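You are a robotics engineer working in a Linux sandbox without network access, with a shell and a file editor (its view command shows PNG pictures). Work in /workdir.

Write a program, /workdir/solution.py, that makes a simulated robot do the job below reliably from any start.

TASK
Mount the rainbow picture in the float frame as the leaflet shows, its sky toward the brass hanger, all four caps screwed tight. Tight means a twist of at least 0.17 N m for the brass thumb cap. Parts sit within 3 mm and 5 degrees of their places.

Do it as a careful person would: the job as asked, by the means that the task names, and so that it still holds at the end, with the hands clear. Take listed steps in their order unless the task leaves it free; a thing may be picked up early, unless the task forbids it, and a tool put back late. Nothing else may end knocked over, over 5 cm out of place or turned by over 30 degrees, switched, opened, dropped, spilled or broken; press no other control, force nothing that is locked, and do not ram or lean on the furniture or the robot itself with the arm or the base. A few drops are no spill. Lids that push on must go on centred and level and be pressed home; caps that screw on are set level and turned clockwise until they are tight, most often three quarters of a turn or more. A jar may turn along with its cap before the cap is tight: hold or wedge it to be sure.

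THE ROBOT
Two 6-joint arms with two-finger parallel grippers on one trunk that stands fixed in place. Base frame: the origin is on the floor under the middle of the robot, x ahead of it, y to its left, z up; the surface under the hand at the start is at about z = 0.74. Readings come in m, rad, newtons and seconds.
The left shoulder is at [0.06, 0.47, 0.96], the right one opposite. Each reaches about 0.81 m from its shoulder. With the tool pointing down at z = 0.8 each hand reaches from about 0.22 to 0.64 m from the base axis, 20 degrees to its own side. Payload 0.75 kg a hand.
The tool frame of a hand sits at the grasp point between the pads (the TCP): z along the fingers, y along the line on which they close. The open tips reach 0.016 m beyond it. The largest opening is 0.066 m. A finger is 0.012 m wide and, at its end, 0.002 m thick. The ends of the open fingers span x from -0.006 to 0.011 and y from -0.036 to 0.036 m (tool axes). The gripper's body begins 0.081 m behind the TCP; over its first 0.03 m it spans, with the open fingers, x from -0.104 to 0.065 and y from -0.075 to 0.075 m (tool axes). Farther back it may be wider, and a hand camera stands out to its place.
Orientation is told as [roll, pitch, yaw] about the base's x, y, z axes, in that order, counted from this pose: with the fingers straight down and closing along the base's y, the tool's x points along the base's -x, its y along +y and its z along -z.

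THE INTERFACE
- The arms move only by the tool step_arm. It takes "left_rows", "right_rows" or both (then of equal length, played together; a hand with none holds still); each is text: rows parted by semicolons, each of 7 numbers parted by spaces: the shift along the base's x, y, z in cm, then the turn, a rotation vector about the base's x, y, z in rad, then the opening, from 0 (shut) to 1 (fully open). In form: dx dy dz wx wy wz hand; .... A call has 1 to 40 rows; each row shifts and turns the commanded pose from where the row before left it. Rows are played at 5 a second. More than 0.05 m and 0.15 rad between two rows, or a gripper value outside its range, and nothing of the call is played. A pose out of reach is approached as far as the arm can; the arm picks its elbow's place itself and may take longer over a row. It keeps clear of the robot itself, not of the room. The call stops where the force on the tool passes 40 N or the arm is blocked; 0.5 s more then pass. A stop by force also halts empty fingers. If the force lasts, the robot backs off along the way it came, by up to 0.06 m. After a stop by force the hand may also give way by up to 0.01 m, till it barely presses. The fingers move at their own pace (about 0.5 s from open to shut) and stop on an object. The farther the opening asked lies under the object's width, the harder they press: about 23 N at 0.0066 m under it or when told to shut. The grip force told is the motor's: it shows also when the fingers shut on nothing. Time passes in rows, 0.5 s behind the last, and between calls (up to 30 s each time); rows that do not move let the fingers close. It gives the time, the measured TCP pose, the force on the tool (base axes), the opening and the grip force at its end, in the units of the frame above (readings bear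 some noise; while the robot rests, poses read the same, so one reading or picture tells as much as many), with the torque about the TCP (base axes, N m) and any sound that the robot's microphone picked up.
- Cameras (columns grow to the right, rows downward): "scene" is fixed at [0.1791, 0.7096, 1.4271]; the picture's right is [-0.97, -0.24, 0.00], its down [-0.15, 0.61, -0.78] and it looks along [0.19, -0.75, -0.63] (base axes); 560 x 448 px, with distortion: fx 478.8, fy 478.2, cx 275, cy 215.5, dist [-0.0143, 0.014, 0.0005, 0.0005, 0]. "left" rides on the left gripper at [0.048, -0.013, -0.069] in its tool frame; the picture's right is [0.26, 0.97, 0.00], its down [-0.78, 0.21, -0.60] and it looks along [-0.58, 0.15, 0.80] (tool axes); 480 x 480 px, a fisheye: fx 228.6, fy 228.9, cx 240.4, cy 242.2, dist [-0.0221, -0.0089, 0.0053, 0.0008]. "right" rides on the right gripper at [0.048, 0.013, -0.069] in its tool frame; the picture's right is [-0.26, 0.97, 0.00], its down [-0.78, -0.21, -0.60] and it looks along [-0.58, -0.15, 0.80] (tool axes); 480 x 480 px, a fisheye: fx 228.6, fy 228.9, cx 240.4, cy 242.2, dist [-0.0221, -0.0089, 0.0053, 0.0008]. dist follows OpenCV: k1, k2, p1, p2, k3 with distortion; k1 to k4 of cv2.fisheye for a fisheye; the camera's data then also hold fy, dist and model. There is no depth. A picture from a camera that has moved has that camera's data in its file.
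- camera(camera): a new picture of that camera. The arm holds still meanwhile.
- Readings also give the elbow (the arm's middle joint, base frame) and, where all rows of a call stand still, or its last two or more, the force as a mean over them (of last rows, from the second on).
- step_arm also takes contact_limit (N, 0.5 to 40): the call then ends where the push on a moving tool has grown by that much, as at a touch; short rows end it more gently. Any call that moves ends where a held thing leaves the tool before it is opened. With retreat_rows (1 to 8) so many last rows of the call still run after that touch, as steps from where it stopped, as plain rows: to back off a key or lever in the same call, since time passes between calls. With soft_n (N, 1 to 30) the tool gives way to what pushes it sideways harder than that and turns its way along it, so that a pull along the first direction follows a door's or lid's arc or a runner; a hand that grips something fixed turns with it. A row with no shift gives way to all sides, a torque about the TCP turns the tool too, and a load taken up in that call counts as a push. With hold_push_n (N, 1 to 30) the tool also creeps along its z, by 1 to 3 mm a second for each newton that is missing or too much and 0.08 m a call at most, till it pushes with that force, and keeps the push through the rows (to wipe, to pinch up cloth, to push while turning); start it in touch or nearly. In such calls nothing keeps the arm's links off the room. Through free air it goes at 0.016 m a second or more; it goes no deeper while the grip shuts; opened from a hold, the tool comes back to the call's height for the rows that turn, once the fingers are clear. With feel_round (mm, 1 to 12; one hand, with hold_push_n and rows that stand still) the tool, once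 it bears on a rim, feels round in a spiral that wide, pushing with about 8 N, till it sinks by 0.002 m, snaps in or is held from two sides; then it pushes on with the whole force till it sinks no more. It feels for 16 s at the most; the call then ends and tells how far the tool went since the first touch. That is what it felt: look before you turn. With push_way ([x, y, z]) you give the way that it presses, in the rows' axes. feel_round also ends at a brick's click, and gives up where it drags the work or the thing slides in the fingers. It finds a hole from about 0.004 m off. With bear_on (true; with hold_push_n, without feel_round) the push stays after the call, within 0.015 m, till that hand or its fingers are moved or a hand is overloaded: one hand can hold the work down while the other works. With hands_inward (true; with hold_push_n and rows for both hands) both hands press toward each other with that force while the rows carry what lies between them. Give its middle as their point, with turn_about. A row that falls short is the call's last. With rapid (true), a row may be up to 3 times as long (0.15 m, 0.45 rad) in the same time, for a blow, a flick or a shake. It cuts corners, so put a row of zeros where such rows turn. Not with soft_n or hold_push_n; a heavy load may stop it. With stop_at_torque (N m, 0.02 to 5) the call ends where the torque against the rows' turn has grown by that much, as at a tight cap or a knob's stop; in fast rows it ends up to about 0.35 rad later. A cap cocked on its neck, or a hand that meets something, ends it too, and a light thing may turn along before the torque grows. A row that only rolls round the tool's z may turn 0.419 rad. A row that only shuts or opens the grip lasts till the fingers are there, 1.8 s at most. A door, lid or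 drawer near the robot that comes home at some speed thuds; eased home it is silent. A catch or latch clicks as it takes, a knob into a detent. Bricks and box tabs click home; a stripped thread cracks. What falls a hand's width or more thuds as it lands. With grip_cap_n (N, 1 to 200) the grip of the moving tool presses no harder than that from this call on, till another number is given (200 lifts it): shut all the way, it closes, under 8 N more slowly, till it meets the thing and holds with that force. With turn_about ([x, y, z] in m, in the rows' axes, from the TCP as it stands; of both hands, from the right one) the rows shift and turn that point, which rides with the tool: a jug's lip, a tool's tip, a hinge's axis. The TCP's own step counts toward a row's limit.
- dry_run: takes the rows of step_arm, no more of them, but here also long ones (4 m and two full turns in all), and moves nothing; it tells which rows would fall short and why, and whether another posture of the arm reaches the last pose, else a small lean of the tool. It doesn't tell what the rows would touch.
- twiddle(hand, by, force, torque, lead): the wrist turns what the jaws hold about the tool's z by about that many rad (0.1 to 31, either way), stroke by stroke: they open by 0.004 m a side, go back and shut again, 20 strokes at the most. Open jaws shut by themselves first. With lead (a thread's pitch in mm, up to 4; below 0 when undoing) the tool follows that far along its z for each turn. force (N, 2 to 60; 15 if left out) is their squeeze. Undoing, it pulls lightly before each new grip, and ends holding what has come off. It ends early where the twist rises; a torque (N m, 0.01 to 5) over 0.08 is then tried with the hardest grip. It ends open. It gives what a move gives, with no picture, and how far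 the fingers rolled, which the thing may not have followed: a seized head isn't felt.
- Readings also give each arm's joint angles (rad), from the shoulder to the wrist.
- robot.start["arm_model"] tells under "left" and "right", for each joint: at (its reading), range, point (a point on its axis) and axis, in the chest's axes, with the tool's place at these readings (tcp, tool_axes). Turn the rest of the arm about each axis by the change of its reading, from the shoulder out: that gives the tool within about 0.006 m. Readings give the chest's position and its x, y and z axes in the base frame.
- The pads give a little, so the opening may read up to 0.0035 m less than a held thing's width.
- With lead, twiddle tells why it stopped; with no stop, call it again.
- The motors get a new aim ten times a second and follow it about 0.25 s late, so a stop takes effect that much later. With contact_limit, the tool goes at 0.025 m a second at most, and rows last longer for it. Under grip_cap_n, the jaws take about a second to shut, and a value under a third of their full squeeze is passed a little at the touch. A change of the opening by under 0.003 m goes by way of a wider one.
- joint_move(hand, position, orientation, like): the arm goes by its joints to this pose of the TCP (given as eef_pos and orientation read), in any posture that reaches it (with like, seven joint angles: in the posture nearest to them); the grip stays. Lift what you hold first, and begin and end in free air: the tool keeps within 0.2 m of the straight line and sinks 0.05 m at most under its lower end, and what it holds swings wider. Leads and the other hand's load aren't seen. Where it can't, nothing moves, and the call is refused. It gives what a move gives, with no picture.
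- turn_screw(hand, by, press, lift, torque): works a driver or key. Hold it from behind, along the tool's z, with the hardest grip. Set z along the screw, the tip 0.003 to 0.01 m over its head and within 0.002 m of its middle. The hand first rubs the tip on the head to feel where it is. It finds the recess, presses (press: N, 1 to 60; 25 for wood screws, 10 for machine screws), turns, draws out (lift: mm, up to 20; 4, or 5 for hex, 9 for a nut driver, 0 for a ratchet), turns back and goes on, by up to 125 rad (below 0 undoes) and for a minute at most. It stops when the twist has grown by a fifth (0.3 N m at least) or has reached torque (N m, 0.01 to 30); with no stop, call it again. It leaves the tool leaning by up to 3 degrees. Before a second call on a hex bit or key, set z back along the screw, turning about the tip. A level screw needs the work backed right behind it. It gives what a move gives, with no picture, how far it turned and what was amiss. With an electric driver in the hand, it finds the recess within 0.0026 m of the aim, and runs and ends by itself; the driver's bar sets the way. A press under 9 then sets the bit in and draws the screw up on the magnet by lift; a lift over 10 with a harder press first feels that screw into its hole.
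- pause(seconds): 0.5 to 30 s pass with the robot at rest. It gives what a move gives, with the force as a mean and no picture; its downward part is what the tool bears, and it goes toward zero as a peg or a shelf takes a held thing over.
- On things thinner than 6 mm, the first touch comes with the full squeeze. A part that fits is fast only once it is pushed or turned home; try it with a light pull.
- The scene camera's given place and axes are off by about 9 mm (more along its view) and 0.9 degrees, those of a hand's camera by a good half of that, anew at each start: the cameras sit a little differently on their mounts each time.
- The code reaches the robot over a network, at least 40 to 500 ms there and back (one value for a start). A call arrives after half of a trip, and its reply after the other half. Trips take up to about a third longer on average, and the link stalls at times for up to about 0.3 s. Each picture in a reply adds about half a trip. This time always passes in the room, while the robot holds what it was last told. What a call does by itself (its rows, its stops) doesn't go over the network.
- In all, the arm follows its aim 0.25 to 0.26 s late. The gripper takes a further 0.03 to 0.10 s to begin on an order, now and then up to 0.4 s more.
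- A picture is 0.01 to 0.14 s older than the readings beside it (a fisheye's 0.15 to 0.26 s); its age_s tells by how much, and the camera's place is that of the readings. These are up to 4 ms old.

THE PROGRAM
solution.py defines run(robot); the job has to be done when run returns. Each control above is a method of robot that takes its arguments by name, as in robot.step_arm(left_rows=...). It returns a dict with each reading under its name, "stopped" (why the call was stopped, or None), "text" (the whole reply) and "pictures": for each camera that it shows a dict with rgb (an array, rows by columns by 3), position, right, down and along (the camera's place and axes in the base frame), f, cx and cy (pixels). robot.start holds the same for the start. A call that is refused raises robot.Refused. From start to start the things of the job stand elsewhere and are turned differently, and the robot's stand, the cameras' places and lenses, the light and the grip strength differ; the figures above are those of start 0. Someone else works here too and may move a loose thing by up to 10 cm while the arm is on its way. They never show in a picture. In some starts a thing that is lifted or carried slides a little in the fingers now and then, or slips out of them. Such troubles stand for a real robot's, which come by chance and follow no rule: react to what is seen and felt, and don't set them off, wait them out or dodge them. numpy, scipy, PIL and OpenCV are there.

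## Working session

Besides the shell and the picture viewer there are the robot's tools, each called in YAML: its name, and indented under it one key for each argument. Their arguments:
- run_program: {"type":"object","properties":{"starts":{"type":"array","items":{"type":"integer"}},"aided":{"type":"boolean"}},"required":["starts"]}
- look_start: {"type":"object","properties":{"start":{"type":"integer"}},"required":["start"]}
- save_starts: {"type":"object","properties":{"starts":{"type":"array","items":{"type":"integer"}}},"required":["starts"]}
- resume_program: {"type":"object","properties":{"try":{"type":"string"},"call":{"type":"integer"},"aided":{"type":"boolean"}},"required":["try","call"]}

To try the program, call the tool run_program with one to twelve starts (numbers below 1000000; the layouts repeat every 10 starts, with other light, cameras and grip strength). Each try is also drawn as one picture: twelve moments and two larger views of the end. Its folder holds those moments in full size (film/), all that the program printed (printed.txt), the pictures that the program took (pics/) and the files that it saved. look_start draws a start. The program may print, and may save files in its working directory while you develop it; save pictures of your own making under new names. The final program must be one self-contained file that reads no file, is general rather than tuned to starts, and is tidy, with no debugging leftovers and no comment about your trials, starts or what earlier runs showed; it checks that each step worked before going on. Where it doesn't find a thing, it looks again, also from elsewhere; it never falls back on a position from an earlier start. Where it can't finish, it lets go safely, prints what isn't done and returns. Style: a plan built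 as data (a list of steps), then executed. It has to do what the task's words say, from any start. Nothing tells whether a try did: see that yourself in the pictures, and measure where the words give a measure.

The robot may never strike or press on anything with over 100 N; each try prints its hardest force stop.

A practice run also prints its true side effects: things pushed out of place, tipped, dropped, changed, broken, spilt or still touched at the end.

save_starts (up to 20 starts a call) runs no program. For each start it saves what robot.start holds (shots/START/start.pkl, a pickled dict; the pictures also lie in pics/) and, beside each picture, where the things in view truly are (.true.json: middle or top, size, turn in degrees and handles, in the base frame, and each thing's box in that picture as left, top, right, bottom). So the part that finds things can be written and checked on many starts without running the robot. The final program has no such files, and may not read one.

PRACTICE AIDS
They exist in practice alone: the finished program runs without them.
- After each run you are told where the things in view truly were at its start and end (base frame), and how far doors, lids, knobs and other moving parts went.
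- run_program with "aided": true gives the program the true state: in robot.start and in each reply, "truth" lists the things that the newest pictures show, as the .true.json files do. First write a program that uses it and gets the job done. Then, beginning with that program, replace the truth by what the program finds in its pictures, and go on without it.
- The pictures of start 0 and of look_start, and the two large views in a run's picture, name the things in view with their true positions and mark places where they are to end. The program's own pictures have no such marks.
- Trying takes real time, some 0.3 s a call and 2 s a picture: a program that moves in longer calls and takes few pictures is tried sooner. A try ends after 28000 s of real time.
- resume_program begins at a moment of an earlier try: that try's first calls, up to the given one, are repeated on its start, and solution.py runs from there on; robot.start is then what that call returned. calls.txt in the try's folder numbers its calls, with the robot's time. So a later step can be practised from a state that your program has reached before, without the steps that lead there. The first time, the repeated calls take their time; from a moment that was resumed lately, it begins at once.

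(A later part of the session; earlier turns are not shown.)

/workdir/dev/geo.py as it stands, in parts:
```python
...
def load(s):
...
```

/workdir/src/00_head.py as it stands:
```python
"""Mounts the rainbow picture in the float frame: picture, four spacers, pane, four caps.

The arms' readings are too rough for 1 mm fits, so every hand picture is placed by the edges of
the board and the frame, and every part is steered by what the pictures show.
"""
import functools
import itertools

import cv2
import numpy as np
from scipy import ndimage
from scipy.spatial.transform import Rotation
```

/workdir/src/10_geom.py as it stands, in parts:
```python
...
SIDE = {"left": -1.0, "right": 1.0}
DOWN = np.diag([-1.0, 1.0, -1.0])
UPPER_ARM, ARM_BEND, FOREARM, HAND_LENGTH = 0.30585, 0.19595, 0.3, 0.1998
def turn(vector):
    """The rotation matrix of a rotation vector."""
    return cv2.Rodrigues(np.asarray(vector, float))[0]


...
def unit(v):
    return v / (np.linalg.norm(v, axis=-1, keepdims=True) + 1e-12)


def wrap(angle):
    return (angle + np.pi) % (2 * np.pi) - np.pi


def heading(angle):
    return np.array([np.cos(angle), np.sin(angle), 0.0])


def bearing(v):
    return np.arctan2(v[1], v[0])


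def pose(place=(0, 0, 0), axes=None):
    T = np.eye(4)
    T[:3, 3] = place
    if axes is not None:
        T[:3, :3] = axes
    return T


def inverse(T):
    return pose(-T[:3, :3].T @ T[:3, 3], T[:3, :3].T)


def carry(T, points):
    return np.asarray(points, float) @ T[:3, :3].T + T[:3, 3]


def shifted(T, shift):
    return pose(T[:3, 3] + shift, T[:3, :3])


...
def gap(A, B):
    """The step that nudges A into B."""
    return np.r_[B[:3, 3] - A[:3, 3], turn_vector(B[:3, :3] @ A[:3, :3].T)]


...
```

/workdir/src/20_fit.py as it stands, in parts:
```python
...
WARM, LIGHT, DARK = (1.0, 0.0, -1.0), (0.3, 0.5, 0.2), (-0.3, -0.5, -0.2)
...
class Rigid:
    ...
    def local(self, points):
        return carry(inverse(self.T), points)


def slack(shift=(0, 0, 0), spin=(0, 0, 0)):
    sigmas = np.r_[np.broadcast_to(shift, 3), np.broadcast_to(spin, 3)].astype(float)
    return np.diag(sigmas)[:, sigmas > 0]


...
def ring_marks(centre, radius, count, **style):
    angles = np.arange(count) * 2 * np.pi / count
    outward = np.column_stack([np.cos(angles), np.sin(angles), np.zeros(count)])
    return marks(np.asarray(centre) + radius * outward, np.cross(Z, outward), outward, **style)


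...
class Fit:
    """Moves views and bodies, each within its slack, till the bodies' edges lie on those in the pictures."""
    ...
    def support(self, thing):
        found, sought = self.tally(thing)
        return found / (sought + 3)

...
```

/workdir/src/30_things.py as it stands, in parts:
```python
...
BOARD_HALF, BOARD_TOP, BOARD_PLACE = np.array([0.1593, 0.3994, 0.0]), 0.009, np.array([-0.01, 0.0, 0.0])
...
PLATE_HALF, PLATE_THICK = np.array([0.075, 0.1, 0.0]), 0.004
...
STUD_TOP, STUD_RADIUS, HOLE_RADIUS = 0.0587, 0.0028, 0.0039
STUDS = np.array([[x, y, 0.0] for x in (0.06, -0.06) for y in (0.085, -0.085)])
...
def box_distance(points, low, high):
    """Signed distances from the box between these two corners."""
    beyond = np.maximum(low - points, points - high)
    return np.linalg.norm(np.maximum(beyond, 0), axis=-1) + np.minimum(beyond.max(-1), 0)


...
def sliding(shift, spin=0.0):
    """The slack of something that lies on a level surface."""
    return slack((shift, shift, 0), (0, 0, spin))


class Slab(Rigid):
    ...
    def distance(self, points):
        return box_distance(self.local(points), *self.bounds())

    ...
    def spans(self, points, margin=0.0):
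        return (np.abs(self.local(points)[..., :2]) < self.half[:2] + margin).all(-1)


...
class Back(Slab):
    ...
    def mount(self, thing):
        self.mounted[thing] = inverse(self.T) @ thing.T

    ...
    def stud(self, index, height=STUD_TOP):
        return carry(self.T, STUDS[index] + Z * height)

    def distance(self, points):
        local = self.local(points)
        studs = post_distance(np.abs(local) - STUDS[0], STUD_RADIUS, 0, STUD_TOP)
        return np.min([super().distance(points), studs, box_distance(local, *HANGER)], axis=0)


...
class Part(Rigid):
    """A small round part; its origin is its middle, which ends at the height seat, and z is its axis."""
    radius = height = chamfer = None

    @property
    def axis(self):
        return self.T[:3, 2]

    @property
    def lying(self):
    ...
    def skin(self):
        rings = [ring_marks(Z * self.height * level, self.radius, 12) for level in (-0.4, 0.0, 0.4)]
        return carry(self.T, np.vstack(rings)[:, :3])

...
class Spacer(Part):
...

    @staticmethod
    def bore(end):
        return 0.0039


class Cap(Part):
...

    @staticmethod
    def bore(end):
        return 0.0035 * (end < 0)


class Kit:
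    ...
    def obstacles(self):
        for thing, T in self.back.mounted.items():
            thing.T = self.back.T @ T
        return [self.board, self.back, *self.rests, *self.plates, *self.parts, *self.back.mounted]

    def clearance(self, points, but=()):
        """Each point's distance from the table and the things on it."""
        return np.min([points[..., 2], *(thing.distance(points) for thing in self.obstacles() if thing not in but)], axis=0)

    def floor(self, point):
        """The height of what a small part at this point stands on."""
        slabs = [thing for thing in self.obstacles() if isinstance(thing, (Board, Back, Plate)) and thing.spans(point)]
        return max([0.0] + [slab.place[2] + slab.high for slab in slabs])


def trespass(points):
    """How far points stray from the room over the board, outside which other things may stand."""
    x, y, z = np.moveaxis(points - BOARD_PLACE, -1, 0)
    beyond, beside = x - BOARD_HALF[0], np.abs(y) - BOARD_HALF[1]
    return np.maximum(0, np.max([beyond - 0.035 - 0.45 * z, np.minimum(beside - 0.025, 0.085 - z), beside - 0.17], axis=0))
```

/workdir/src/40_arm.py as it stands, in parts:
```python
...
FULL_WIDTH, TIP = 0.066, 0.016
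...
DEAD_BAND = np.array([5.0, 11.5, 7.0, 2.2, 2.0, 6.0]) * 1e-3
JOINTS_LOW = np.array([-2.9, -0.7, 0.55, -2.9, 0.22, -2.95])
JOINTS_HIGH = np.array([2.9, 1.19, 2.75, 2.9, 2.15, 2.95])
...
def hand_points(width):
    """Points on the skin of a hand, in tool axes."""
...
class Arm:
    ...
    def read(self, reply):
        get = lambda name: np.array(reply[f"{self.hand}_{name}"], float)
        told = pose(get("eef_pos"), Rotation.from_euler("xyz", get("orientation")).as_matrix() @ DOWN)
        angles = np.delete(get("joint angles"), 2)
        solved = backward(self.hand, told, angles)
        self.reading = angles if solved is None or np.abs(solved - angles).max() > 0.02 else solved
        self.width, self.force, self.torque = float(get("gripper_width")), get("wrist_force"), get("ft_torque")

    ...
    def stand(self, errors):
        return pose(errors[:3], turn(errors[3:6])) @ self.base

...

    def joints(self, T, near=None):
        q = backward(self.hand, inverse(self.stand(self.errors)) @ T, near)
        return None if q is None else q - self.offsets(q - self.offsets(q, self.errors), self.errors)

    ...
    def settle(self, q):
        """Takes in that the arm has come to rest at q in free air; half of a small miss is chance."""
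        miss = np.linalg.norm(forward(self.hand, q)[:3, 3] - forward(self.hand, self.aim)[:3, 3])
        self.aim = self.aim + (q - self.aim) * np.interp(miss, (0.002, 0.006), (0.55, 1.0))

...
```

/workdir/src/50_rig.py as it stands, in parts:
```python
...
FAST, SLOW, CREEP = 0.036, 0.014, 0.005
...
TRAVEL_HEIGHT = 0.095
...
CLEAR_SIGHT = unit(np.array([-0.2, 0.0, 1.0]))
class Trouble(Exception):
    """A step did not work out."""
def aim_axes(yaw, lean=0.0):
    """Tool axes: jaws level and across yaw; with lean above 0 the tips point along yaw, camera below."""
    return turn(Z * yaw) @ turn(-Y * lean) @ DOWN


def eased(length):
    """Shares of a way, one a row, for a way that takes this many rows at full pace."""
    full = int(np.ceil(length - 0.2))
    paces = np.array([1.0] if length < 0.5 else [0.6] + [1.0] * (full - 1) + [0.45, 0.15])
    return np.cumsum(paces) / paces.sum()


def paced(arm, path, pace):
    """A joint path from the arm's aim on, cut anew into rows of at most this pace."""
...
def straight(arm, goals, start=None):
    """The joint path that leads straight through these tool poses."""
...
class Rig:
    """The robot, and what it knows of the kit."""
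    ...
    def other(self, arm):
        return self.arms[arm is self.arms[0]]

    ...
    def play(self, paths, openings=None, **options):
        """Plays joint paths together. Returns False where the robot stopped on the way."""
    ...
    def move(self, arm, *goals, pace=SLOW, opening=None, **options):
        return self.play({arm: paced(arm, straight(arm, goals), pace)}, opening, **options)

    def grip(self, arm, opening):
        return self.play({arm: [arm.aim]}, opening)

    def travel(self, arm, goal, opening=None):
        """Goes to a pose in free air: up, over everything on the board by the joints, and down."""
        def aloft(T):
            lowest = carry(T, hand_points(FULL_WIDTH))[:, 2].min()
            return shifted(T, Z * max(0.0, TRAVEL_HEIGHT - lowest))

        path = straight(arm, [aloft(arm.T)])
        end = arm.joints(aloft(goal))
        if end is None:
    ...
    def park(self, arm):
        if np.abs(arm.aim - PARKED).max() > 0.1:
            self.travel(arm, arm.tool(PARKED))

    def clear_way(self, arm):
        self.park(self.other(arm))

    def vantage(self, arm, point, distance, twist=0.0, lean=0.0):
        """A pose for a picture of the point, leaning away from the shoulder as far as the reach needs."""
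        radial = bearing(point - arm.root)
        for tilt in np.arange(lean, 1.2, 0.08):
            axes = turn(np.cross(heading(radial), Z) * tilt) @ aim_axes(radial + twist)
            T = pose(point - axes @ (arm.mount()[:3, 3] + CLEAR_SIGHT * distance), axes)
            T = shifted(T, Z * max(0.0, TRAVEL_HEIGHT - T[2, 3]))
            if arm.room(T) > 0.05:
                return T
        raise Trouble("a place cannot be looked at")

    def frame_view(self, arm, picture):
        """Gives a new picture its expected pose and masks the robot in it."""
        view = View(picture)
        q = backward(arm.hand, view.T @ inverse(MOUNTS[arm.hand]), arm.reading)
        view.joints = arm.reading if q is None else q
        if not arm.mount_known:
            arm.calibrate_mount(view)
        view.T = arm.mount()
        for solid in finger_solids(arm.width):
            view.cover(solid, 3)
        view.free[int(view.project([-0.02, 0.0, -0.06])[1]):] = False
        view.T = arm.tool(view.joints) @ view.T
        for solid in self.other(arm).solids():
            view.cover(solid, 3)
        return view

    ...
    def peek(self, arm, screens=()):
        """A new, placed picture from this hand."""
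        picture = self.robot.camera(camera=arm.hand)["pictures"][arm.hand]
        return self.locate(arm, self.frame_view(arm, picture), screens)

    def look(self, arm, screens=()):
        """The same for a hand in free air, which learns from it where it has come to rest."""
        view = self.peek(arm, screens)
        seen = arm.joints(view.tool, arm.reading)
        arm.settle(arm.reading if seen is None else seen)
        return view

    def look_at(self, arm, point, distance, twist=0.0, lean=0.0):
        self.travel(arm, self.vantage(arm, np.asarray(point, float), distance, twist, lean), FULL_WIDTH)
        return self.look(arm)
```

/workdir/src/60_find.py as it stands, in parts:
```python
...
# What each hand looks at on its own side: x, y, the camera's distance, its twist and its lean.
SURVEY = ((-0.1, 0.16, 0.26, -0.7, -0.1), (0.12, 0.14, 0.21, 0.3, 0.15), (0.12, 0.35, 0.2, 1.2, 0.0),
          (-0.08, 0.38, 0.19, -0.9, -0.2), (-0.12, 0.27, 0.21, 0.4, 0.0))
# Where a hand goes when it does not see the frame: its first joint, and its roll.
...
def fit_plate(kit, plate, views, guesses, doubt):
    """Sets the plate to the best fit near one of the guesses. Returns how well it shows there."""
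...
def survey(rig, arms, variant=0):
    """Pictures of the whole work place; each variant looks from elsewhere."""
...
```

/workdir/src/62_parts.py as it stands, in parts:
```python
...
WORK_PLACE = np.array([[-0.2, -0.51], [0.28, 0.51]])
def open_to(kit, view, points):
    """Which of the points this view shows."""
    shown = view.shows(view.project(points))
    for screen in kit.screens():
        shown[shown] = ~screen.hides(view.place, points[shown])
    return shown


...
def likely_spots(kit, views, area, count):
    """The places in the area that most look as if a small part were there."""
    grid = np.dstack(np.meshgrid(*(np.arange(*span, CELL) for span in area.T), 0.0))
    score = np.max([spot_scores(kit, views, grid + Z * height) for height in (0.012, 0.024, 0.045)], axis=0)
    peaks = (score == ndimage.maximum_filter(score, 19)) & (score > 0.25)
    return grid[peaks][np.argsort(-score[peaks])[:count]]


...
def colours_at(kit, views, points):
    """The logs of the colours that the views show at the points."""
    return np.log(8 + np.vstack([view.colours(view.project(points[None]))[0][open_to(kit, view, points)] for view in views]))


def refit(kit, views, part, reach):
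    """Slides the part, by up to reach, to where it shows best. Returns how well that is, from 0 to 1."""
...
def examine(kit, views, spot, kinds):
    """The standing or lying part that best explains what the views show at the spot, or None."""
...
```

View /workdir/dev/a.png

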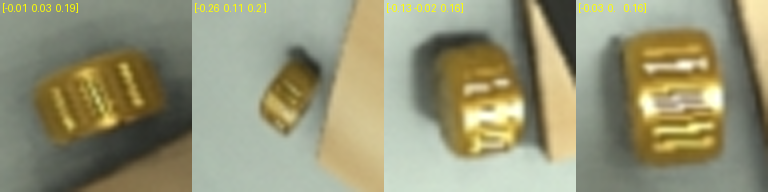

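```bash
cd /workdir && python3 - <<'E'
s=open('src/30_things.py').read()
s=s.replace("return carry(self.T, np.vstack(rings)[:, :3])","return carry(self.T, np.vstack([np.zeros(3), *np.vstack(rings)[:, :3]]))")
s=s.replace('''    def floor(self, point):''','''    def missing(self):
        """The kinds of small part of which fewer than four are known."""
        things = [*self.parts, *self.back.mounted]
        return [kind for kind in (Spacer, Cap) if sum(isinstance(thing, kind) for thing in things) < len(STUDS)]

    def floor(self, point):''')
open('src/30_things.py','w').write(s)

s=open('src/50_rig.py').read()
s=s.replace('''        def aloft(T):
            lowest = carry(T, hand_points(FULL_WIDTH))[:, 2].min()
            return shifted(T, Z * max(0.0, TRAVEL_HEIGHT - lowest))

''','')
s=s.replace('''def eased(length):''','''def aloft(T):
    """The tool pose, raised till the whole hand clears everything on the board."""
    return shifted(T, Z * max(0.0, TRAVEL_HEIGHT - carry(T, hand_points(FULL_WIDTH))[:, 2].min()))


def eased(length):''')
a=s.index('    def vantage'); b=s.index('    def frame_view')
s=s[:a]+'''    def nearest(self, point):
        return min(self.arms, key=lambda arm: np.linalg.norm(point - arm.root))

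    def vantage(self, arm, point, distance, twist=0.0, lean=0.0, slant=0.0):
        """A pose for a picture of the point, leaning away from the shoulder as far as the reach needs."""
        radial = bearing(point - arm.root)
        for tilt in np.arange(lean, 1.4, 0.08):
            axes = turn(np.cross(heading(radial), Z) * tilt) @ aim_axes(radial + twist, slant)
            T = aloft(pose(point - axes @ (arm.mount()[:3, 3] + CLEAR_SIGHT * distance), axes))
            if arm.room(T) > 0.05 and trespass(carry(T, hand_points(FULL_WIDTH))).max() < 0.015:
                return T
        raise Trouble("a place cannot be looked at")

'''+s[b:]
s=s.replace('''    def look_at(self, arm, point, distance, twist=0.0, lean=0.0):
        self.travel(arm, self.vantage(arm, np.asarray(point, float), distance, twist, lean), FULL_WIDTH)''','''    def look_at(self, arm, point, distance, *posture):
        self.travel(arm, self.vantage(arm, point, distance, *posture), FULL_WIDTH)''')
open('src/50_rig.py','w').write(s)

s=open('src/60_find.py').read()
s=s.replace('''SURVEY = ((-0.1, 0.16, 0.26, -0.7, -0.1), (0.12, 0.14, 0.21, 0.3, 0.15), (0.12, 0.35, 0.2, 1.2, 0.0),
          (-0.08, 0.38, 0.19, -0.9, -0.2), (-0.12, 0.27, 0.21, 0.4, 0.0))''','''SURVEY = ((-0.1, 0.16, 0.26, -0.7, -0.1), (0.15, 0.04, 0.22, -0.4, 0.2), (0.13, 0.18, 0.2, 0.3, 0.15),
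          (0.12, 0.35, 0.2, 1.2, 0.0), (-0.08, 0.38, 0.19, -0.9, -0.2), (-0.12, 0.27, 0.21, 0.4, 0.0))''')
open('src/60_find.py','w').write(s)
E
cat >> src/62_parts.py <<'E'


def hollowness(kit, views, part, end):
    """How much darker than its rim the middle of one end face is, in each view that faces it."""
    face = Z * end * part.height / 2
    points = carry(part.T, np.vstack([face, ring_marks(face, 0.0075, 8)[:, :3]]))
    facing = [view for view in views if unit(view.place - part.place) @ part.axis * end > 0.35 and open_to(kit, view, points).all()]
    lights = [colours_at(kit, [view], points) @ LIGHT for view in facing]
    return [np.quantile(light[1:], 0.3) - light[0] for light in lights]


def inspect(rig, guess):
    """Looks at a guessed part from several sides. Returns the part that is there, or None."""
    kit, arm, views = rig.kit, rig.nearest(guess.place), []
    rig.clear_way(arm)
    endwise = bearing(guess.axis) - bearing(guess.place - arm.root) if guess.lying else np.pi / 2
    for twist in sorted(sorted(wrap(endwise + np.arange(4) * np.pi / 2), key=abs)[:3]):
        with contextlib.suppress(Trouble):
            views.append(rig.look_at(arm, guess.place, 0.15, twist, 0.0, 0.4))
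    views = [view for view in views if view.placed] or views
    part = examine(kit, views, guess.place, [type(guess)])
    if part is None or part.shown < 0.42:
        return None
    if sum(end * (depth - 0.2) for end in (1, -1) for depth in hollowness(kit, views, part, end)) > 0:
        part.T = part.T @ UPEND
    return part


def collect(rig, views, area=WORK_PLACE):
    """Adds the parts that the views show in the area to the kit; unclear ones get a closer look."""
    kit = rig.kit
    new = lambda point: all(np.linalg.norm((point - part.place)[:2]) > 0.017 for part in kit.parts)
    guesses = [examine(kit, views, spot, kit.missing()) for spot in likely_spots(kit, views, area, 30) if new(spot)]
    for guess in sorted(filter(None, guesses), key=lambda guess: -guess.shown):
        if guess.shown > 0.3 and type(guess) in kit.missing() and new(guess.place):
            part = guess if guess.shown > 0.64 and isinstance(guess, Spacer) and not guess.lying else inspect(rig, guess)
            if part and new(part.place):
                kit.parts.append(part)


def take_stock(rig):
    """Finds both plates and every small part, looking again from elsewhere while something is missing."""
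    kit = rig.kit
    complete = lambda: len(kit.known) == 2 and not kit.missing()
    for variant in range(4):
        if not complete():
            collect(rig, survey(rig, rig.arms, variant))
    if not complete():
        raise Trouble("not every part was found")


def search_near(rig, point):
    """Looks for a part that has gone from this point, first round about and then everywhere."""
    arm = rig.nearest(point)
    rig.clear_way(arm)
    point = np.r_[np.clip(point[:2], *WORK_PLACE * 0.8), BOARD_TOP]
    views = [rig.look_at(arm, point, 0.24, twist) for twist in (-1.3, 0.0, 1.3)]
    collect(rig, views, np.clip(point[:2] + [[-0.15], [0.15]], *WORK_PLACE))
    take_stock(rig)
E
sed -i 's/^import functools/import collections\nimport contextlib\nimport functools/' src/00_head.py
sed -i 's/^DOWN = np.diag(\[-1.0, 1.0, -1.0\])/DOWN, UPEND = np.diag([-1.0, 1.0, -1.0]), np.diag([-1.0, 1.0, -1.0, 1.0])/' src/10_geom.py
cat > src/70_small.py <<'E'


# ---------------------------------------------------------------- moving spacers and caps

SPINS = [pose(axes=turn(Z * angle)) for angle in np.arange(24) * np.pi / 12]
ON_ITS_SIDE = pose(axes=turn(Y * np.pi / 2))
Transfer = collections.namedtuple("Transfer", "cost arm part hold start goal")


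def strain(rig, arm, T, opening, but=()):
    """How awkward this pose of a hand is; infinite where it is out of reach or would touch something."""
    lean = np.arccos(np.clip(-T[2, 2], -1, 1))
    room = arm.room(T) if lean < 1.25 else -1.0
    if room < 0.02 or arm.room(aloft(T)) < -0.03:
        return np.inf
    points = carry(T, hand_points(opening))
    margins = np.interp(hand_points(opening)[:, 2], (-0.05, TIP), (0.006, 0.001))
    spare = (np.minimum(rig.kit.clearance(points, but), arm.stand_clearance(points)) / margins).min()
    if spare < 1:
        return np.inf
    return lean ** 2 + 3 * max(0.0, 0.22 - room) + 0.4 * max(0.0, 3 - spare) + 40 * trespass(points).max()


def grasp(kind, lean):
    """A part's pose in the jaws of a hand that leans so far from its axis; the tips stay off the floor."""
    tilt = abs(wrap(4 * lean) / 4)
    beyond = (kind.height / 2 - 0.0035 - 0.005 * np.sin(tilt)) / np.cos(tilt)
    return pose([0.0018, 0.0, TIP - beyond], aim_axes(0.0, lean).T)


def clear_opening(kind):
    return 2 * kind.radius + 0.016


def stances(part):
    """The poses that leave the part as it is and have a level y axis, along which jaws may close."""
    if part.lying:
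        poses = [pose(part.place, turn(Z * bearing(part.axis))) @ ON_ITS_SIDE @ spin for spin in SPINS[::12]]
    else:
        poses = [pose(part.place, np.eye(3) if part.axis[2] > 0 else DOWN) @ spin for spin in SPINS]
    return poses + [T @ UPEND for T in poses if isinstance(part, Spacer)]


def easiest(rig, arm, part, hold, poses):
    """The least strain of holding the part so in one of the poses, and that pose."""
    release = inverse(hold)
    costs = [strain(rig, arm, T @ release, clear_opening(part), [part]) for T in poses]
    return min(costs), poses[np.argmin(costs)]


def best_transfer(rig, part, goals):
    """The easiest way for one hand to take the part to one of the goal poses."""
    best = Transfer(np.inf, None, part, None, None, None)
    for arm, lean in itertools.product(rig.arms, sorted(np.arange(-12, 13) * np.pi / 16, key=abs)):
        hold = grasp(part, lean)
        cost, start = easiest(rig, arm, part, hold, stances(part))
        cost += 0.5 * max(0.0, np.sin(lean))
        if cost < best.cost:
            more, goal = easiest(rig, arm, part, hold, goals)
            if cost + more < best.cost:
                best = Transfer(cost + more, arm, part, hold, start, goal)
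    return best


def stud_goals(kit, kind, index):
    return [pose(kit.back.stud(index, STUD_TOP + kind.height / 2 - kind.entry)) @ spin for spin in SPINS]


def free_spots(rig, part, arms):
    """Places on the board with room round them, the nearest to these arms first."""
    kit = rig.kit
    grid = np.array(list(itertools.product(np.linspace(-0.125, 0.125, 11), np.linspace(-0.36, 0.36, 25), [BOARD_TOP])))
    spots = carry(kit.board.T, grid)
    room = np.min([thing.distance(spots + Z * 0.015) for thing in kit.obstacles() if thing not in (part, kit.board)], axis=0)
    spots = [spot for spot in spots[room > 0.038] if not in_the_way(rig, Cap(pose(spot + Z * Cap.radius)))]
    return sorted(spots, key=lambda spot: max(np.linalg.norm(spot - arm.root) for arm in arms))


def resting_goals(part, spots, lying=False):
    posture, rise = (ON_ITS_SIDE, part.radius) if lying else (pose(), part.height / 2)
    return [pose(spot + Z * rise) @ spin @ posture for spot in spots for spin in SPINS]


def lose(rig, arm, part, point, reason):
    """Gives a part up, finds it anew, and ends the attempt."""
    arm.load = None
    rig.kit.parts = [other for other in rig.kit.parts if other is not part]
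    rig.grip(arm, clear_opening(part))
    search_near(rig, point)
    raise Trouble(f"a {part.name} {reason}")


def holding(arm, part):
    return abs(arm.width + 0.001 - 2 * part.radius) < 0.003


def pick(rig, transfer):
    """Closes in on the part picture by picture, and takes it."""
    kit, arm, part = rig.kit, transfer.arm, transfer.part
    part.T = transfer.start
    over = lambda height: shifted(part.T, Z * height) @ inverse(transfer.hold)
    rig.clear_way(arm)
    rig.travel(arm, over(0.06), clear_opening(part))
    for height in (0.028, 0.0, 0.0, 0.0, 0.0):
        view, before = rig.look(arm), part.T
        steep = unit(view.place - part.place)[2] > 0.55
        if refit(kit, [view], part, 0.005 if height else 0.0025) < (0.25 if steep else 0.12):
            lose(rig, arm, part, part.place, "was no longer in its place")
        part.T = part.T if steep else before
        if np.linalg.norm(gap(view.tool, over(0.0))[:3]) < 0.0016:
            break
        rig.move(arm, over(height))
    else:
        view = rig.look(arm)
    rig.grip(arm, 0.0)
    if not holding(arm, part):
        lose(rig, arm, part, part.place, "was not caught")
    kit.parts.remove(part)
    arm.load = part
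    arm.hold = part.caught = pose((inverse(view.tool) @ part.T)[:3, 3] * (1, 0, 1), transfer.hold[:3, :3])


def watch_load(rig, arm, look):
    """Takes a picture and finds how the part sits in the jaws, where it may have slid."""
    part = arm.load
    if not holding(arm, part):
        lose(rig, arm, part, arm.T[:3, 3], "slipped out of the hand")
    view, results = look(arm), []
    in_tool = np.kron(np.eye(2), view.tool[:3, :3])
    for shift, spin, search in ((0.001, 0.015, ((5, 3, 2), 0)), (0.003, 0.15, ((14, 4, 2), 150))):
        part.T, part.slack = view.tool @ part.caught, in_tool @ slack((shift, 0.0004, shift), (0, spin, 0))
        results.append((Fit([view], [part], (), *search).support(part), inverse(view.tool) @ part.T))
    (firm, arm.hold), (slid, hold) = results
    if slid > firm + 0.12:
        arm.hold = part.caught = hold
    part.T, part.slack = view.tool @ arm.hold, slack()


def steer(rig, arm, goal, tolerance):
    """Brings the held part to the pose that goal() gives."""
    for _ in range(5):
        rig.move(arm, goal() @ inverse(arm.hold))
        watch_load(rig, arm, rig.look)
        if np.linalg.norm(gap(arm.load.T, goal())[:2]) < tolerance:
            return


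def bring(rig, arm, goal):
    """Carries the held part to a little above the goal."""
    rig.clear_way(arm)
    rig.travel(arm, shifted(goal, Z * 0.025) @ inverse(arm.hold))
    watch_load(rig, arm, rig.look)


def release(rig, arm, goal):
    """Lets the part go, rises, and checks that it has stayed at the goal."""
    part, arm.load = arm.load, None
    rig.grip(arm, clear_opening(part))
    rig.move(arm, aloft(arm.T), pace=FAST)
    view = rig.look(arm)
    part.T = goal()
    if refit(rig.kit, [view], part, 0.003) < 0.4:
        view = rig.look_at(arm, part.place, 0.14, 0.0, 0.0, 0.3)
        part.T = goal()
        if refit(rig.kit, [view], part, 0.003) < 0.33:
            lose(rig, arm, part, part.place, "did not stay where it was put")


def set_down(rig, arm, goal):
    part = arm.load
    bring(rig, arm, goal)
    steer(rig, arm, lambda: shifted(goal, Z * 0.006), 0.004)
    rig.move(arm, shifted(goal, -Z * 0.001) @ inverse(arm.hold), pace=CREEP)
    release(rig, arm, lambda: goal)
    rig.kit.parts.append(part)


def put_aside(rig, part):
    """Moves a part to where both hands reach it, upright if that can be done in one go."""
    spots = free_spots(rig, part, rig.arms)
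    for lying in (False, True):
        transfers = [best_transfer(rig, part, resting_goals(part, [spot], lying)) for spot in spots[:12:4]]
        transfer = min(transfers, key=lambda transfer: transfer.cost, default=None)
        if transfer and transfer.cost < np.inf:
            pick(rig, transfer)
            return set_down(rig, transfer.arm, transfer.goal)
    raise Trouble(f"a {part.name} cannot be reached")


def slip_on(rig, arm, index, axes):
    """Lowers the held part over a stud. Returns whether it has gone on."""
    part, back = arm.load, rig.kit.back
    touch = STUD_TOP + part.height / 2
    for attempt in range(7):
        aside = heading(2.4 * attempt) * 0.0012 * (attempt > 1)
        at = lambda height: pose(back.stud(index, height) + aside, axes)
        steer(rig, arm, lambda: at(touch + 0.004), 0.0009)
        rig.move(arm, at(touch - part.entry) @ inverse(arm.hold), pace=CREEP)
        watch_load(rig, arm, rig.peek)
        if part.place[2] < touch - 0.5 * part.entry:
            return True
        rig.move(arm, shifted(arm.T, Z * (part.entry + 0.005)), pace=CREEP)
    return False


def mount_part(rig, kind, index):
    """Puts a spacer or a cap on a stud, by way of the board's middle where no hand can do it alone."""
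    kit = rig.kit
    take_stock(rig)
    for _ in range(4):
        parts = [part for part in kit.parts if isinstance(part, kind)]
        transfer = min((best_transfer(rig, part, stud_goals(kit, kind, index)) for part in parts), key=lambda t: t.cost)
        if transfer.cost < np.inf:
            break
        put_aside(rig, min(parts, key=lambda part: (part.axis[2] > 0.7, np.linalg.norm(part.place - kit.back.place))))
    else:
        raise Trouble(f"no {kind.name} can be brought to the stud")
    arm, part, axes = transfer.arm, transfer.part, transfer.goal[:3, :3]
    pick(rig, transfer)
    bring(rig, arm, transfer.goal)
    if not slip_on(rig, arm, index, axes):
        raise Trouble(f"the {kind.name} would not go on its stud")
    depths = np.arange(0.004, part.place[2] - kind.rest - 0.001, 0.002)
    lower = [shifted(arm.T, -Z * depth) for depth in depths]
    lower = list(itertools.takewhile(lambda T: strain(rig, arm, T, clear_opening(part)) < np.inf, lower))
    if lower:
        rig.move(arm, lower[-1], pace=CREEP)
    release(rig, arm, lambda: pose(kit.back.stud(index, kind.rest)))
    part.T = pose(kit.back.stud(index, kind.rest))
    kit.back.mount(part)
E
python3 - <<'E'
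s=open('/workdir/src/30_things.py').read()
s=s.replace('''    """A small round part; its origin is its middle, which ends at the height seat, and z is its axis."""''','''    """A small round part with its origin in its middle and z along its axis.

    It is lowered by entry over a stud's top, and comes to the height rest when it is let go.
    """''')
s=s.replace('''name, radius, height, chamfer, seat = "spacer", 0.009, 0.018, 0.0004, 0.0352''','''name, radius, height, chamfer = "spacer", 0.009, 0.018, 0.0004
    entry, rest = 0.01, 0.0352''')
s=s.replace('''name, radius, height, chamfer, seat = "cap", 0.0119, 0.015, 0.0018, 0.0557''','''name, radius, height, chamfer = "cap", 0.0119, 0.015, 0.0018
    entry, rest, seat, pitch = 0.007, 0.0604, 0.0557, 0.001''')
open('/workdir/src/30_things.py','w').write(s)
s=open('/workdir/src/40_arm.py').read()
s=s.replace('''    def joints(self, T, near=None):''','''    def stand_clearance(self, points):
        return box_distance(carry(inverse(self.stand(self.errors)), points), *ROBOT_STAND)

    def joints(self, T, near=None):''')
s=s.replace('''JOINTS_LOW =''','''ROBOT_STAND = np.array([[-1.0, -1.0, 0.0], [0.17, 1.0, 0.84]])
JOINTS_LOW =''')
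open('/workdir/src/40_arm.py','w').write(s)
E
cat > src/75_plates.py <<'E'


# ---------------------------------------------------------------- mounting the plates
# A plate is pinched at one edge. Its far holes go on first, over a finger of the other hand, which
# keeps it from wedging; then it is let down level.

PINCH_DEPTH, FORK_OPENING, REST_SPAN = 0.022, 0.031, 0.146
CARRY_TILT, HOOK_TILT = 0.21, 0.245


def edge_of(T, arm):
    """The middle of a plate's lower edge on this arm's side, with x pointing into the plate."""
    inward = Y * SIDE[arm.hand]
    return T @ pose(-inward * PLATE_HALF, turn(Z * bearing(inward)))


def fork(arm, T, inset, rise, pitch, opening, depth=0.0):
    """A tool pose and an opening: the lower pad reaches by depth past a point near the edge of a plate at T."""
    along, _, up = turn(Y * pitch).T
    across = Y * SIDE[arm.hand]
    place = X * inset + Z * rise + along * (depth - TIP) + up * opening / 2 - across * 0.001
    return edge_of(T, arm) @ pose(place, np.column_stack([across, np.cross(along, across), along])), opening


def follow(rig, arm, stages):
    """Plays one row for each pair of a tool pose and an opening."""
    path = [straight(arm, [T])[-1] for T, _ in stages]
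    rig.play({arm: path}, [opening for _, opening in stages])


def lifting_stages(arm, T):
    """Beside the plate's edge, round it, and up about the far rest till the jaws can shut."""
    inward = np.linspace((-0.008, -0.01, 0.7, FORK_OPENING, 0.0), (0.0, -0.003, 0.62, FORK_OPENING, PINCH_DEPTH), 6)
    upward = [(REST_SPAN * (1 - np.cos(angle)), REST_SPAN * np.sin(angle), pitch, opening, PINCH_DEPTH)
              for angle, pitch, opening in np.linspace((0.0, 0.62, FORK_OPENING), (0.175, 0.38, 0.012), 10)]
    return [fork(arm, T, *stage) for stage in (*inward, *upward)]


def ledge(arm, back):
    return fork(arm, back.T, 0.01, 0.04, 0.6, FULL_WIDTH)


def parting_stages(arm, back, plate, opening):
    """Down to the plate's seat and out from under its edge."""
    rise = min(plate.seat + 0.0043, 0.036)
    return [fork(arm, back.T, inset, rise, 0.8, opening) for inset in (0.007, -0.006)]


def holder_of(rig, plate):
    return rig.arms[int(plate.place[1] < rig.kit.back.place[1])]


def in_the_way(rig, part, plates=None):
    """Whether a small part stands on a plate, or where a hand has to go to mount it."""
    for plate in plates or rig.kit.plates:
        stages = lifting_stages(holder_of(rig, plate), plate.T)[::5]
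        stages += [parting_stages(arm, rig.kit.back, plate, FULL_WIDTH)[-1] for arm in rig.arms]
        if plate.spans(part.place) or min(part.distance(carry(T, hand_points(w))).min() for T, w in stages) < 0.007:
            return True
    return False


def make_room(rig, kind):
    take_stock(rig)
    for part in list(rig.kit.parts):
        if in_the_way(rig, part, [rig.kit.known[kind]]):
            put_aside(rig, part)


def approach(rig, arm, goal, opening):
    """Takes an empty hand down to the pose that goal() gives, by its own pictures."""
    rig.travel(arm, shifted(goal(), Z * 0.06), opening)
    view = rig.look(arm)
    for height in (0.025, 0.0, 0.0, 0.0):
        rig.move(arm, shifted(goal(), Z * height))
        view = rig.look(arm)
        if np.linalg.norm(gap(view.tool, goal())[:3]) < 0.002:
            break


def gripping(arm):
    return abs(arm.width - PLATE_THICK) < 0.002


def lift_plate(rig, arm, plate):
    approach(rig, arm, lambda: lifting_stages(arm, plate.T)[0][0], FORK_OPENING)
    plate.laid = plate.T
    follow(rig, arm, lifting_stages(arm, plate.T))
    rig.grip(arm, 0.0)
    rig.kit.plates.remove(plate)
    arm.load, arm.hold = plate, inverse(fork(arm, pose(), 0.0, 0.0, 0.0, PLATE_THICK, PINCH_DEPTH - 0.003)[0])
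    if not gripping(arm):
        raise Trouble(f"the {plate.name} was not caught")
    rig.move(arm, *(fork(arm, plate.laid, *stage, CARRY_TILT, PLATE_THICK, PINCH_DEPTH)[0] for stage in ((0.02, 0.06), (0.03, 0.095))))


def lay_back(rig, arm):
    """Returns the held plate to its rests."""
    plate, stages = arm.load, lifting_stages(arm, arm.load.laid)[::-1]
    rig.move(arm, shifted(arm.T, Z * 0.04), fork(arm, plate.laid, 0.02, 0.08, CARRY_TILT, PLATE_THICK, PINCH_DEPTH)[0])
    rig.move(arm, shifted(stages[0][0], Z * 0.02), pace=CREEP)
    follow(rig, arm, stages)
    plate.T, plate.play, arm.load = plate.laid, 0.005, None
    rig.kit.plates.append(plate)


def watch_plate(rig, holder, slip):
    """Finds the held plate in the other hand's picture; it may have slid in the jaws by about slip."""
    plate, tool = holder.load, holder.actual
    expected = tool @ holder.hold
    plate.T = expected
    view = rig.peek(rig.other(holder), [plate])
    doubt = np.kron(np.eye(2), expected[:3, :3]) @ slack((slip, slip, 0.002), (3 * slip + 0.008, 0.015, 8 * slip))
    doubt[:3] += np.cross(doubt[3:].T, expected[:3, 3] - tool[:3, 3]).T
    if fit_plate(rig.kit, plate, [view], [expected], doubt) > 0.4:
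        holder.hold = inverse(tool) @ plate.T
    elif slip < 0.01:
        watch_plate(rig, holder, 0.012)
    else:
        raise Trouble(f"the held {plate.name} was not seen")


def hook_on(rig, holder):
    """Sets the plate's far holes over their studs. Returns whether both have gone on."""
    plate, back = holder.load, rig.kit.back
    far = Y * SIDE[holder.hand] * STUDS[0, 1]
    holes = far + np.outer((1, -1), X * STUDS[0])
    misses = lambda: back.local(carry(plate.T, holes)) - holes - Z * STUD_TOP

    def at(height, tilt=CARRY_TILT):
        hinge = pose(far + Z * (STUD_TOP + height), turn(np.cross(Z, unit(far)) * tilt))
        return back.T @ hinge @ pose(-far) @ inverse(holder.hold)

    rig.move(holder, shifted(at(0.02), -0.3 * far), pace=0.02)
    for step, height in enumerate((0.008, 0.004, 0.004, 0.004, 0.004, 0.004, None)):
        if not gripping(holder):
            raise Trouble(f"the {plate.name} slipped out of the hand")
        holder.settle(holder.reading)
        watch_plate(rig, holder, 0.002 if step else 0.005)
        if height is None or step > 1 and np.abs(misses()[:, :2]).max() < 0.001:
            break
        rig.move(holder, at(height), pace=CREEP)
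    rig.move(holder, at(-0.008, HOOK_TILT), pace=CREEP)
    watch_plate(rig, holder, 0.003)
    return misses()[:, 2].max() < -0.003


def let_down(rig, holder):
    """Opens the jaws and lowers the near edge on one finger. Takes it again if the near holes miss."""
    plate, back = holder.load, rig.kit.back
    rim = edge_of(plate.T, holder)[:3, 3]
    inset, _, rise = carry(inverse(edge_of(back.T, holder)), rim)
    depth = TIP - carry(inverse(holder.actual), rim)[2]
    stages = np.linspace((inset, rise, HOOK_TILT - 0.06, 0.008, depth), (0.0, 0.048, 0.6, FORK_OPENING, 0.013), 16)
    stages = [fork(holder, back.T, *stage) for stage in stages]
    follow(rig, holder, stages)
    plate.T = shifted(back.T, Z * 0.05)
    views = [rig.peek(arm, [plate]) for arm in rig.arms]
    fit_plate(rig.kit, plate, views, [plate.T], slack((0.0015, 0.0015, 0.004), (0.04, 0.02, 0.01)))
    if edge_of(plate.T, holder)[2, 3] < STUD_TOP - 0.003:
        return True
    follow(rig, holder, stages[::-1])
    rig.grip(holder, 0.0)
    return False


def mount_plate(rig, kind):
    kit, plate = rig.kit, rig.kit.known[kind]
    holder = holder_of(rig, plate)
    helper = rig.other(holder)
    rig.clear_way(helper)
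    approach(rig, helper, lambda: ledge(helper, kit.back)[0], FULL_WIDTH)
    lift_plate(rig, holder, plate)
    for _ in range(5):
        if hook_on(rig, holder) and let_down(rig, holder):
            break
        rig.move(holder, shifted(holder.T, Z * 0.022), pace=CREEP)
    else:
        raise Trouble(f"the {plate.name} would not go on the studs")
    holder.load = None
    for stage in range(2):
        goals = {arm: parting_stages(arm, kit.back, plate, arm.opening)[stage][0] for arm in rig.arms}
        rig.play({arm: paced(arm, straight(arm, [goal]), CREEP) for arm, goal in goals.items()})
    rig.play({arm: paced(arm, straight(arm, [shifted(arm.T, Z * 0.08 - Y * SIDE[arm.hand] * 0.01)]), SLOW) for arm in rig.arms})
    plate.T, kit.back.play = shifted(kit.back.T, Z * plate.seat), 0.003
    views = [rig.look(arm, [plate]) for arm in rig.arms]
    seat = shifted(kit.back.T, Z * plate.seat)
    if fit_plate(kit, plate, views, [seat], sliding(0.001, 0.008)) < 0.4:
        raise Trouble(f"the {plate.name} does not lie in its place")
    kit.back.mount(plate)
E
cat > src/80_screw.py <<'E'


# ---------------------------------------------------------------- screwing the caps

SCREW_OPENING = 0.042


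def screwing_pose(centre, yaw, lean):
    return pose(centre, turn(Z * yaw)) @ inverse(shifted(grasp(Cap, lean), -X * 0.0012))


def best_stroke(rig, cap):
    """The arm, its lean, and the first and last yaw of the best clockwise stroke on this cap."""
    options = []
    for arm, lean in itertools.product(rig.arms, (0.0, 0.2, 0.35, 0.5, 0.65, 0.8)):
        radial, centre = bearing(cap.place - arm.root), np.r_[cap.place[:2], Cap.seat]

        def free(swing):
            T = screwing_pose(centre, radial + swing, lean)
            return arm.room(T) > 0.12 and strain(rig, arm, T, SCREW_OPENING, [cap]) < np.inf

        ends = [max([0, *itertools.takewhile(free, way * np.arange(0.0, 2.8, 0.1))], key=abs) for way in (1, -1)]
        options.append(((ends[0] - ends[1]) * (1 - 0.7 * lean), arm, lean, radial + ends[0], radial + ends[1]))
    worth, *stroke = max(options, key=lambda option: option[0])
    if worth < 0.2:
        raise Trouble("a cap is out of reach")
    return stroke


def cap_on(kit, index):
    caps = [thing for thing in kit.obstacles() if isinstance(thing, Cap) and thing in kit.back.mounted]
    return min(caps, key=lambda cap: np.linalg.norm(cap.place - kit.back.stud(index)))
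E
cat > src/90_plan.py <<'E'


# ---------------------------------------------------------------- the plan

CORNERS = ("top left", "top right", "bottom left", "bottom right")
PLAN = [
    ("find the frame", find_frame),
    ("find the parts", take_stock),
    ("make room for the picture", make_room, Panel),
    ("mount the picture", mount_plate, Panel),
    *((f"put on the {corner} spacer", mount_part, Spacer, index) for index, corner in enumerate(CORNERS)),
    ("make room for the pane", make_room, Pane),
    ("mount the pane", mount_plate, Pane),
    *((f"put on the {corner} cap", mount_part, Cap, index) for index, corner in enumerate(CORNERS)),
]
ATTEMPTS = 4


def let_go(rig):
    """Puts down whatever is held, and lifts the hands clear."""
    for arm in sorted(rig.arms, key=lambda arm: arm.load is None):
        with contextlib.suppress(Trouble, rig.robot.Refused):
            if isinstance(arm.load, Plate):
                lay_back(rig, arm)
            elif arm.load:
                goals = resting_goals(arm.load, free_spots(rig, arm.load, rig.arms)[:24:4])
                set_down(rig, arm, easiest(rig, arm, arm.load, arm.hold, goals)[1])
            rig.grip(arm, max(arm.opening, SCREW_OPENING))
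            rig.park(arm)


def perform(rig, name, action, *arguments):
    """Tries one step of the plan a few times. Returns whether it worked."""
    for _ in range(ATTEMPTS):
        try:
            action(rig, *arguments)
            return True
        except (Trouble, rig.robot.Refused) as trouble:
            print(f"While trying to {name}: {trouble}.")
            let_go(rig)
    return False


def run(robot):
    rig = Rig(robot)
    left = list(itertools.dropwhile(lambda step: perform(rig, *step), PLAN))
    let_go(rig)
    print("Not done: " + "; ".join(step[0] for step in left) if left else "The picture is mounted.")
E
```

```text
(no output)
```

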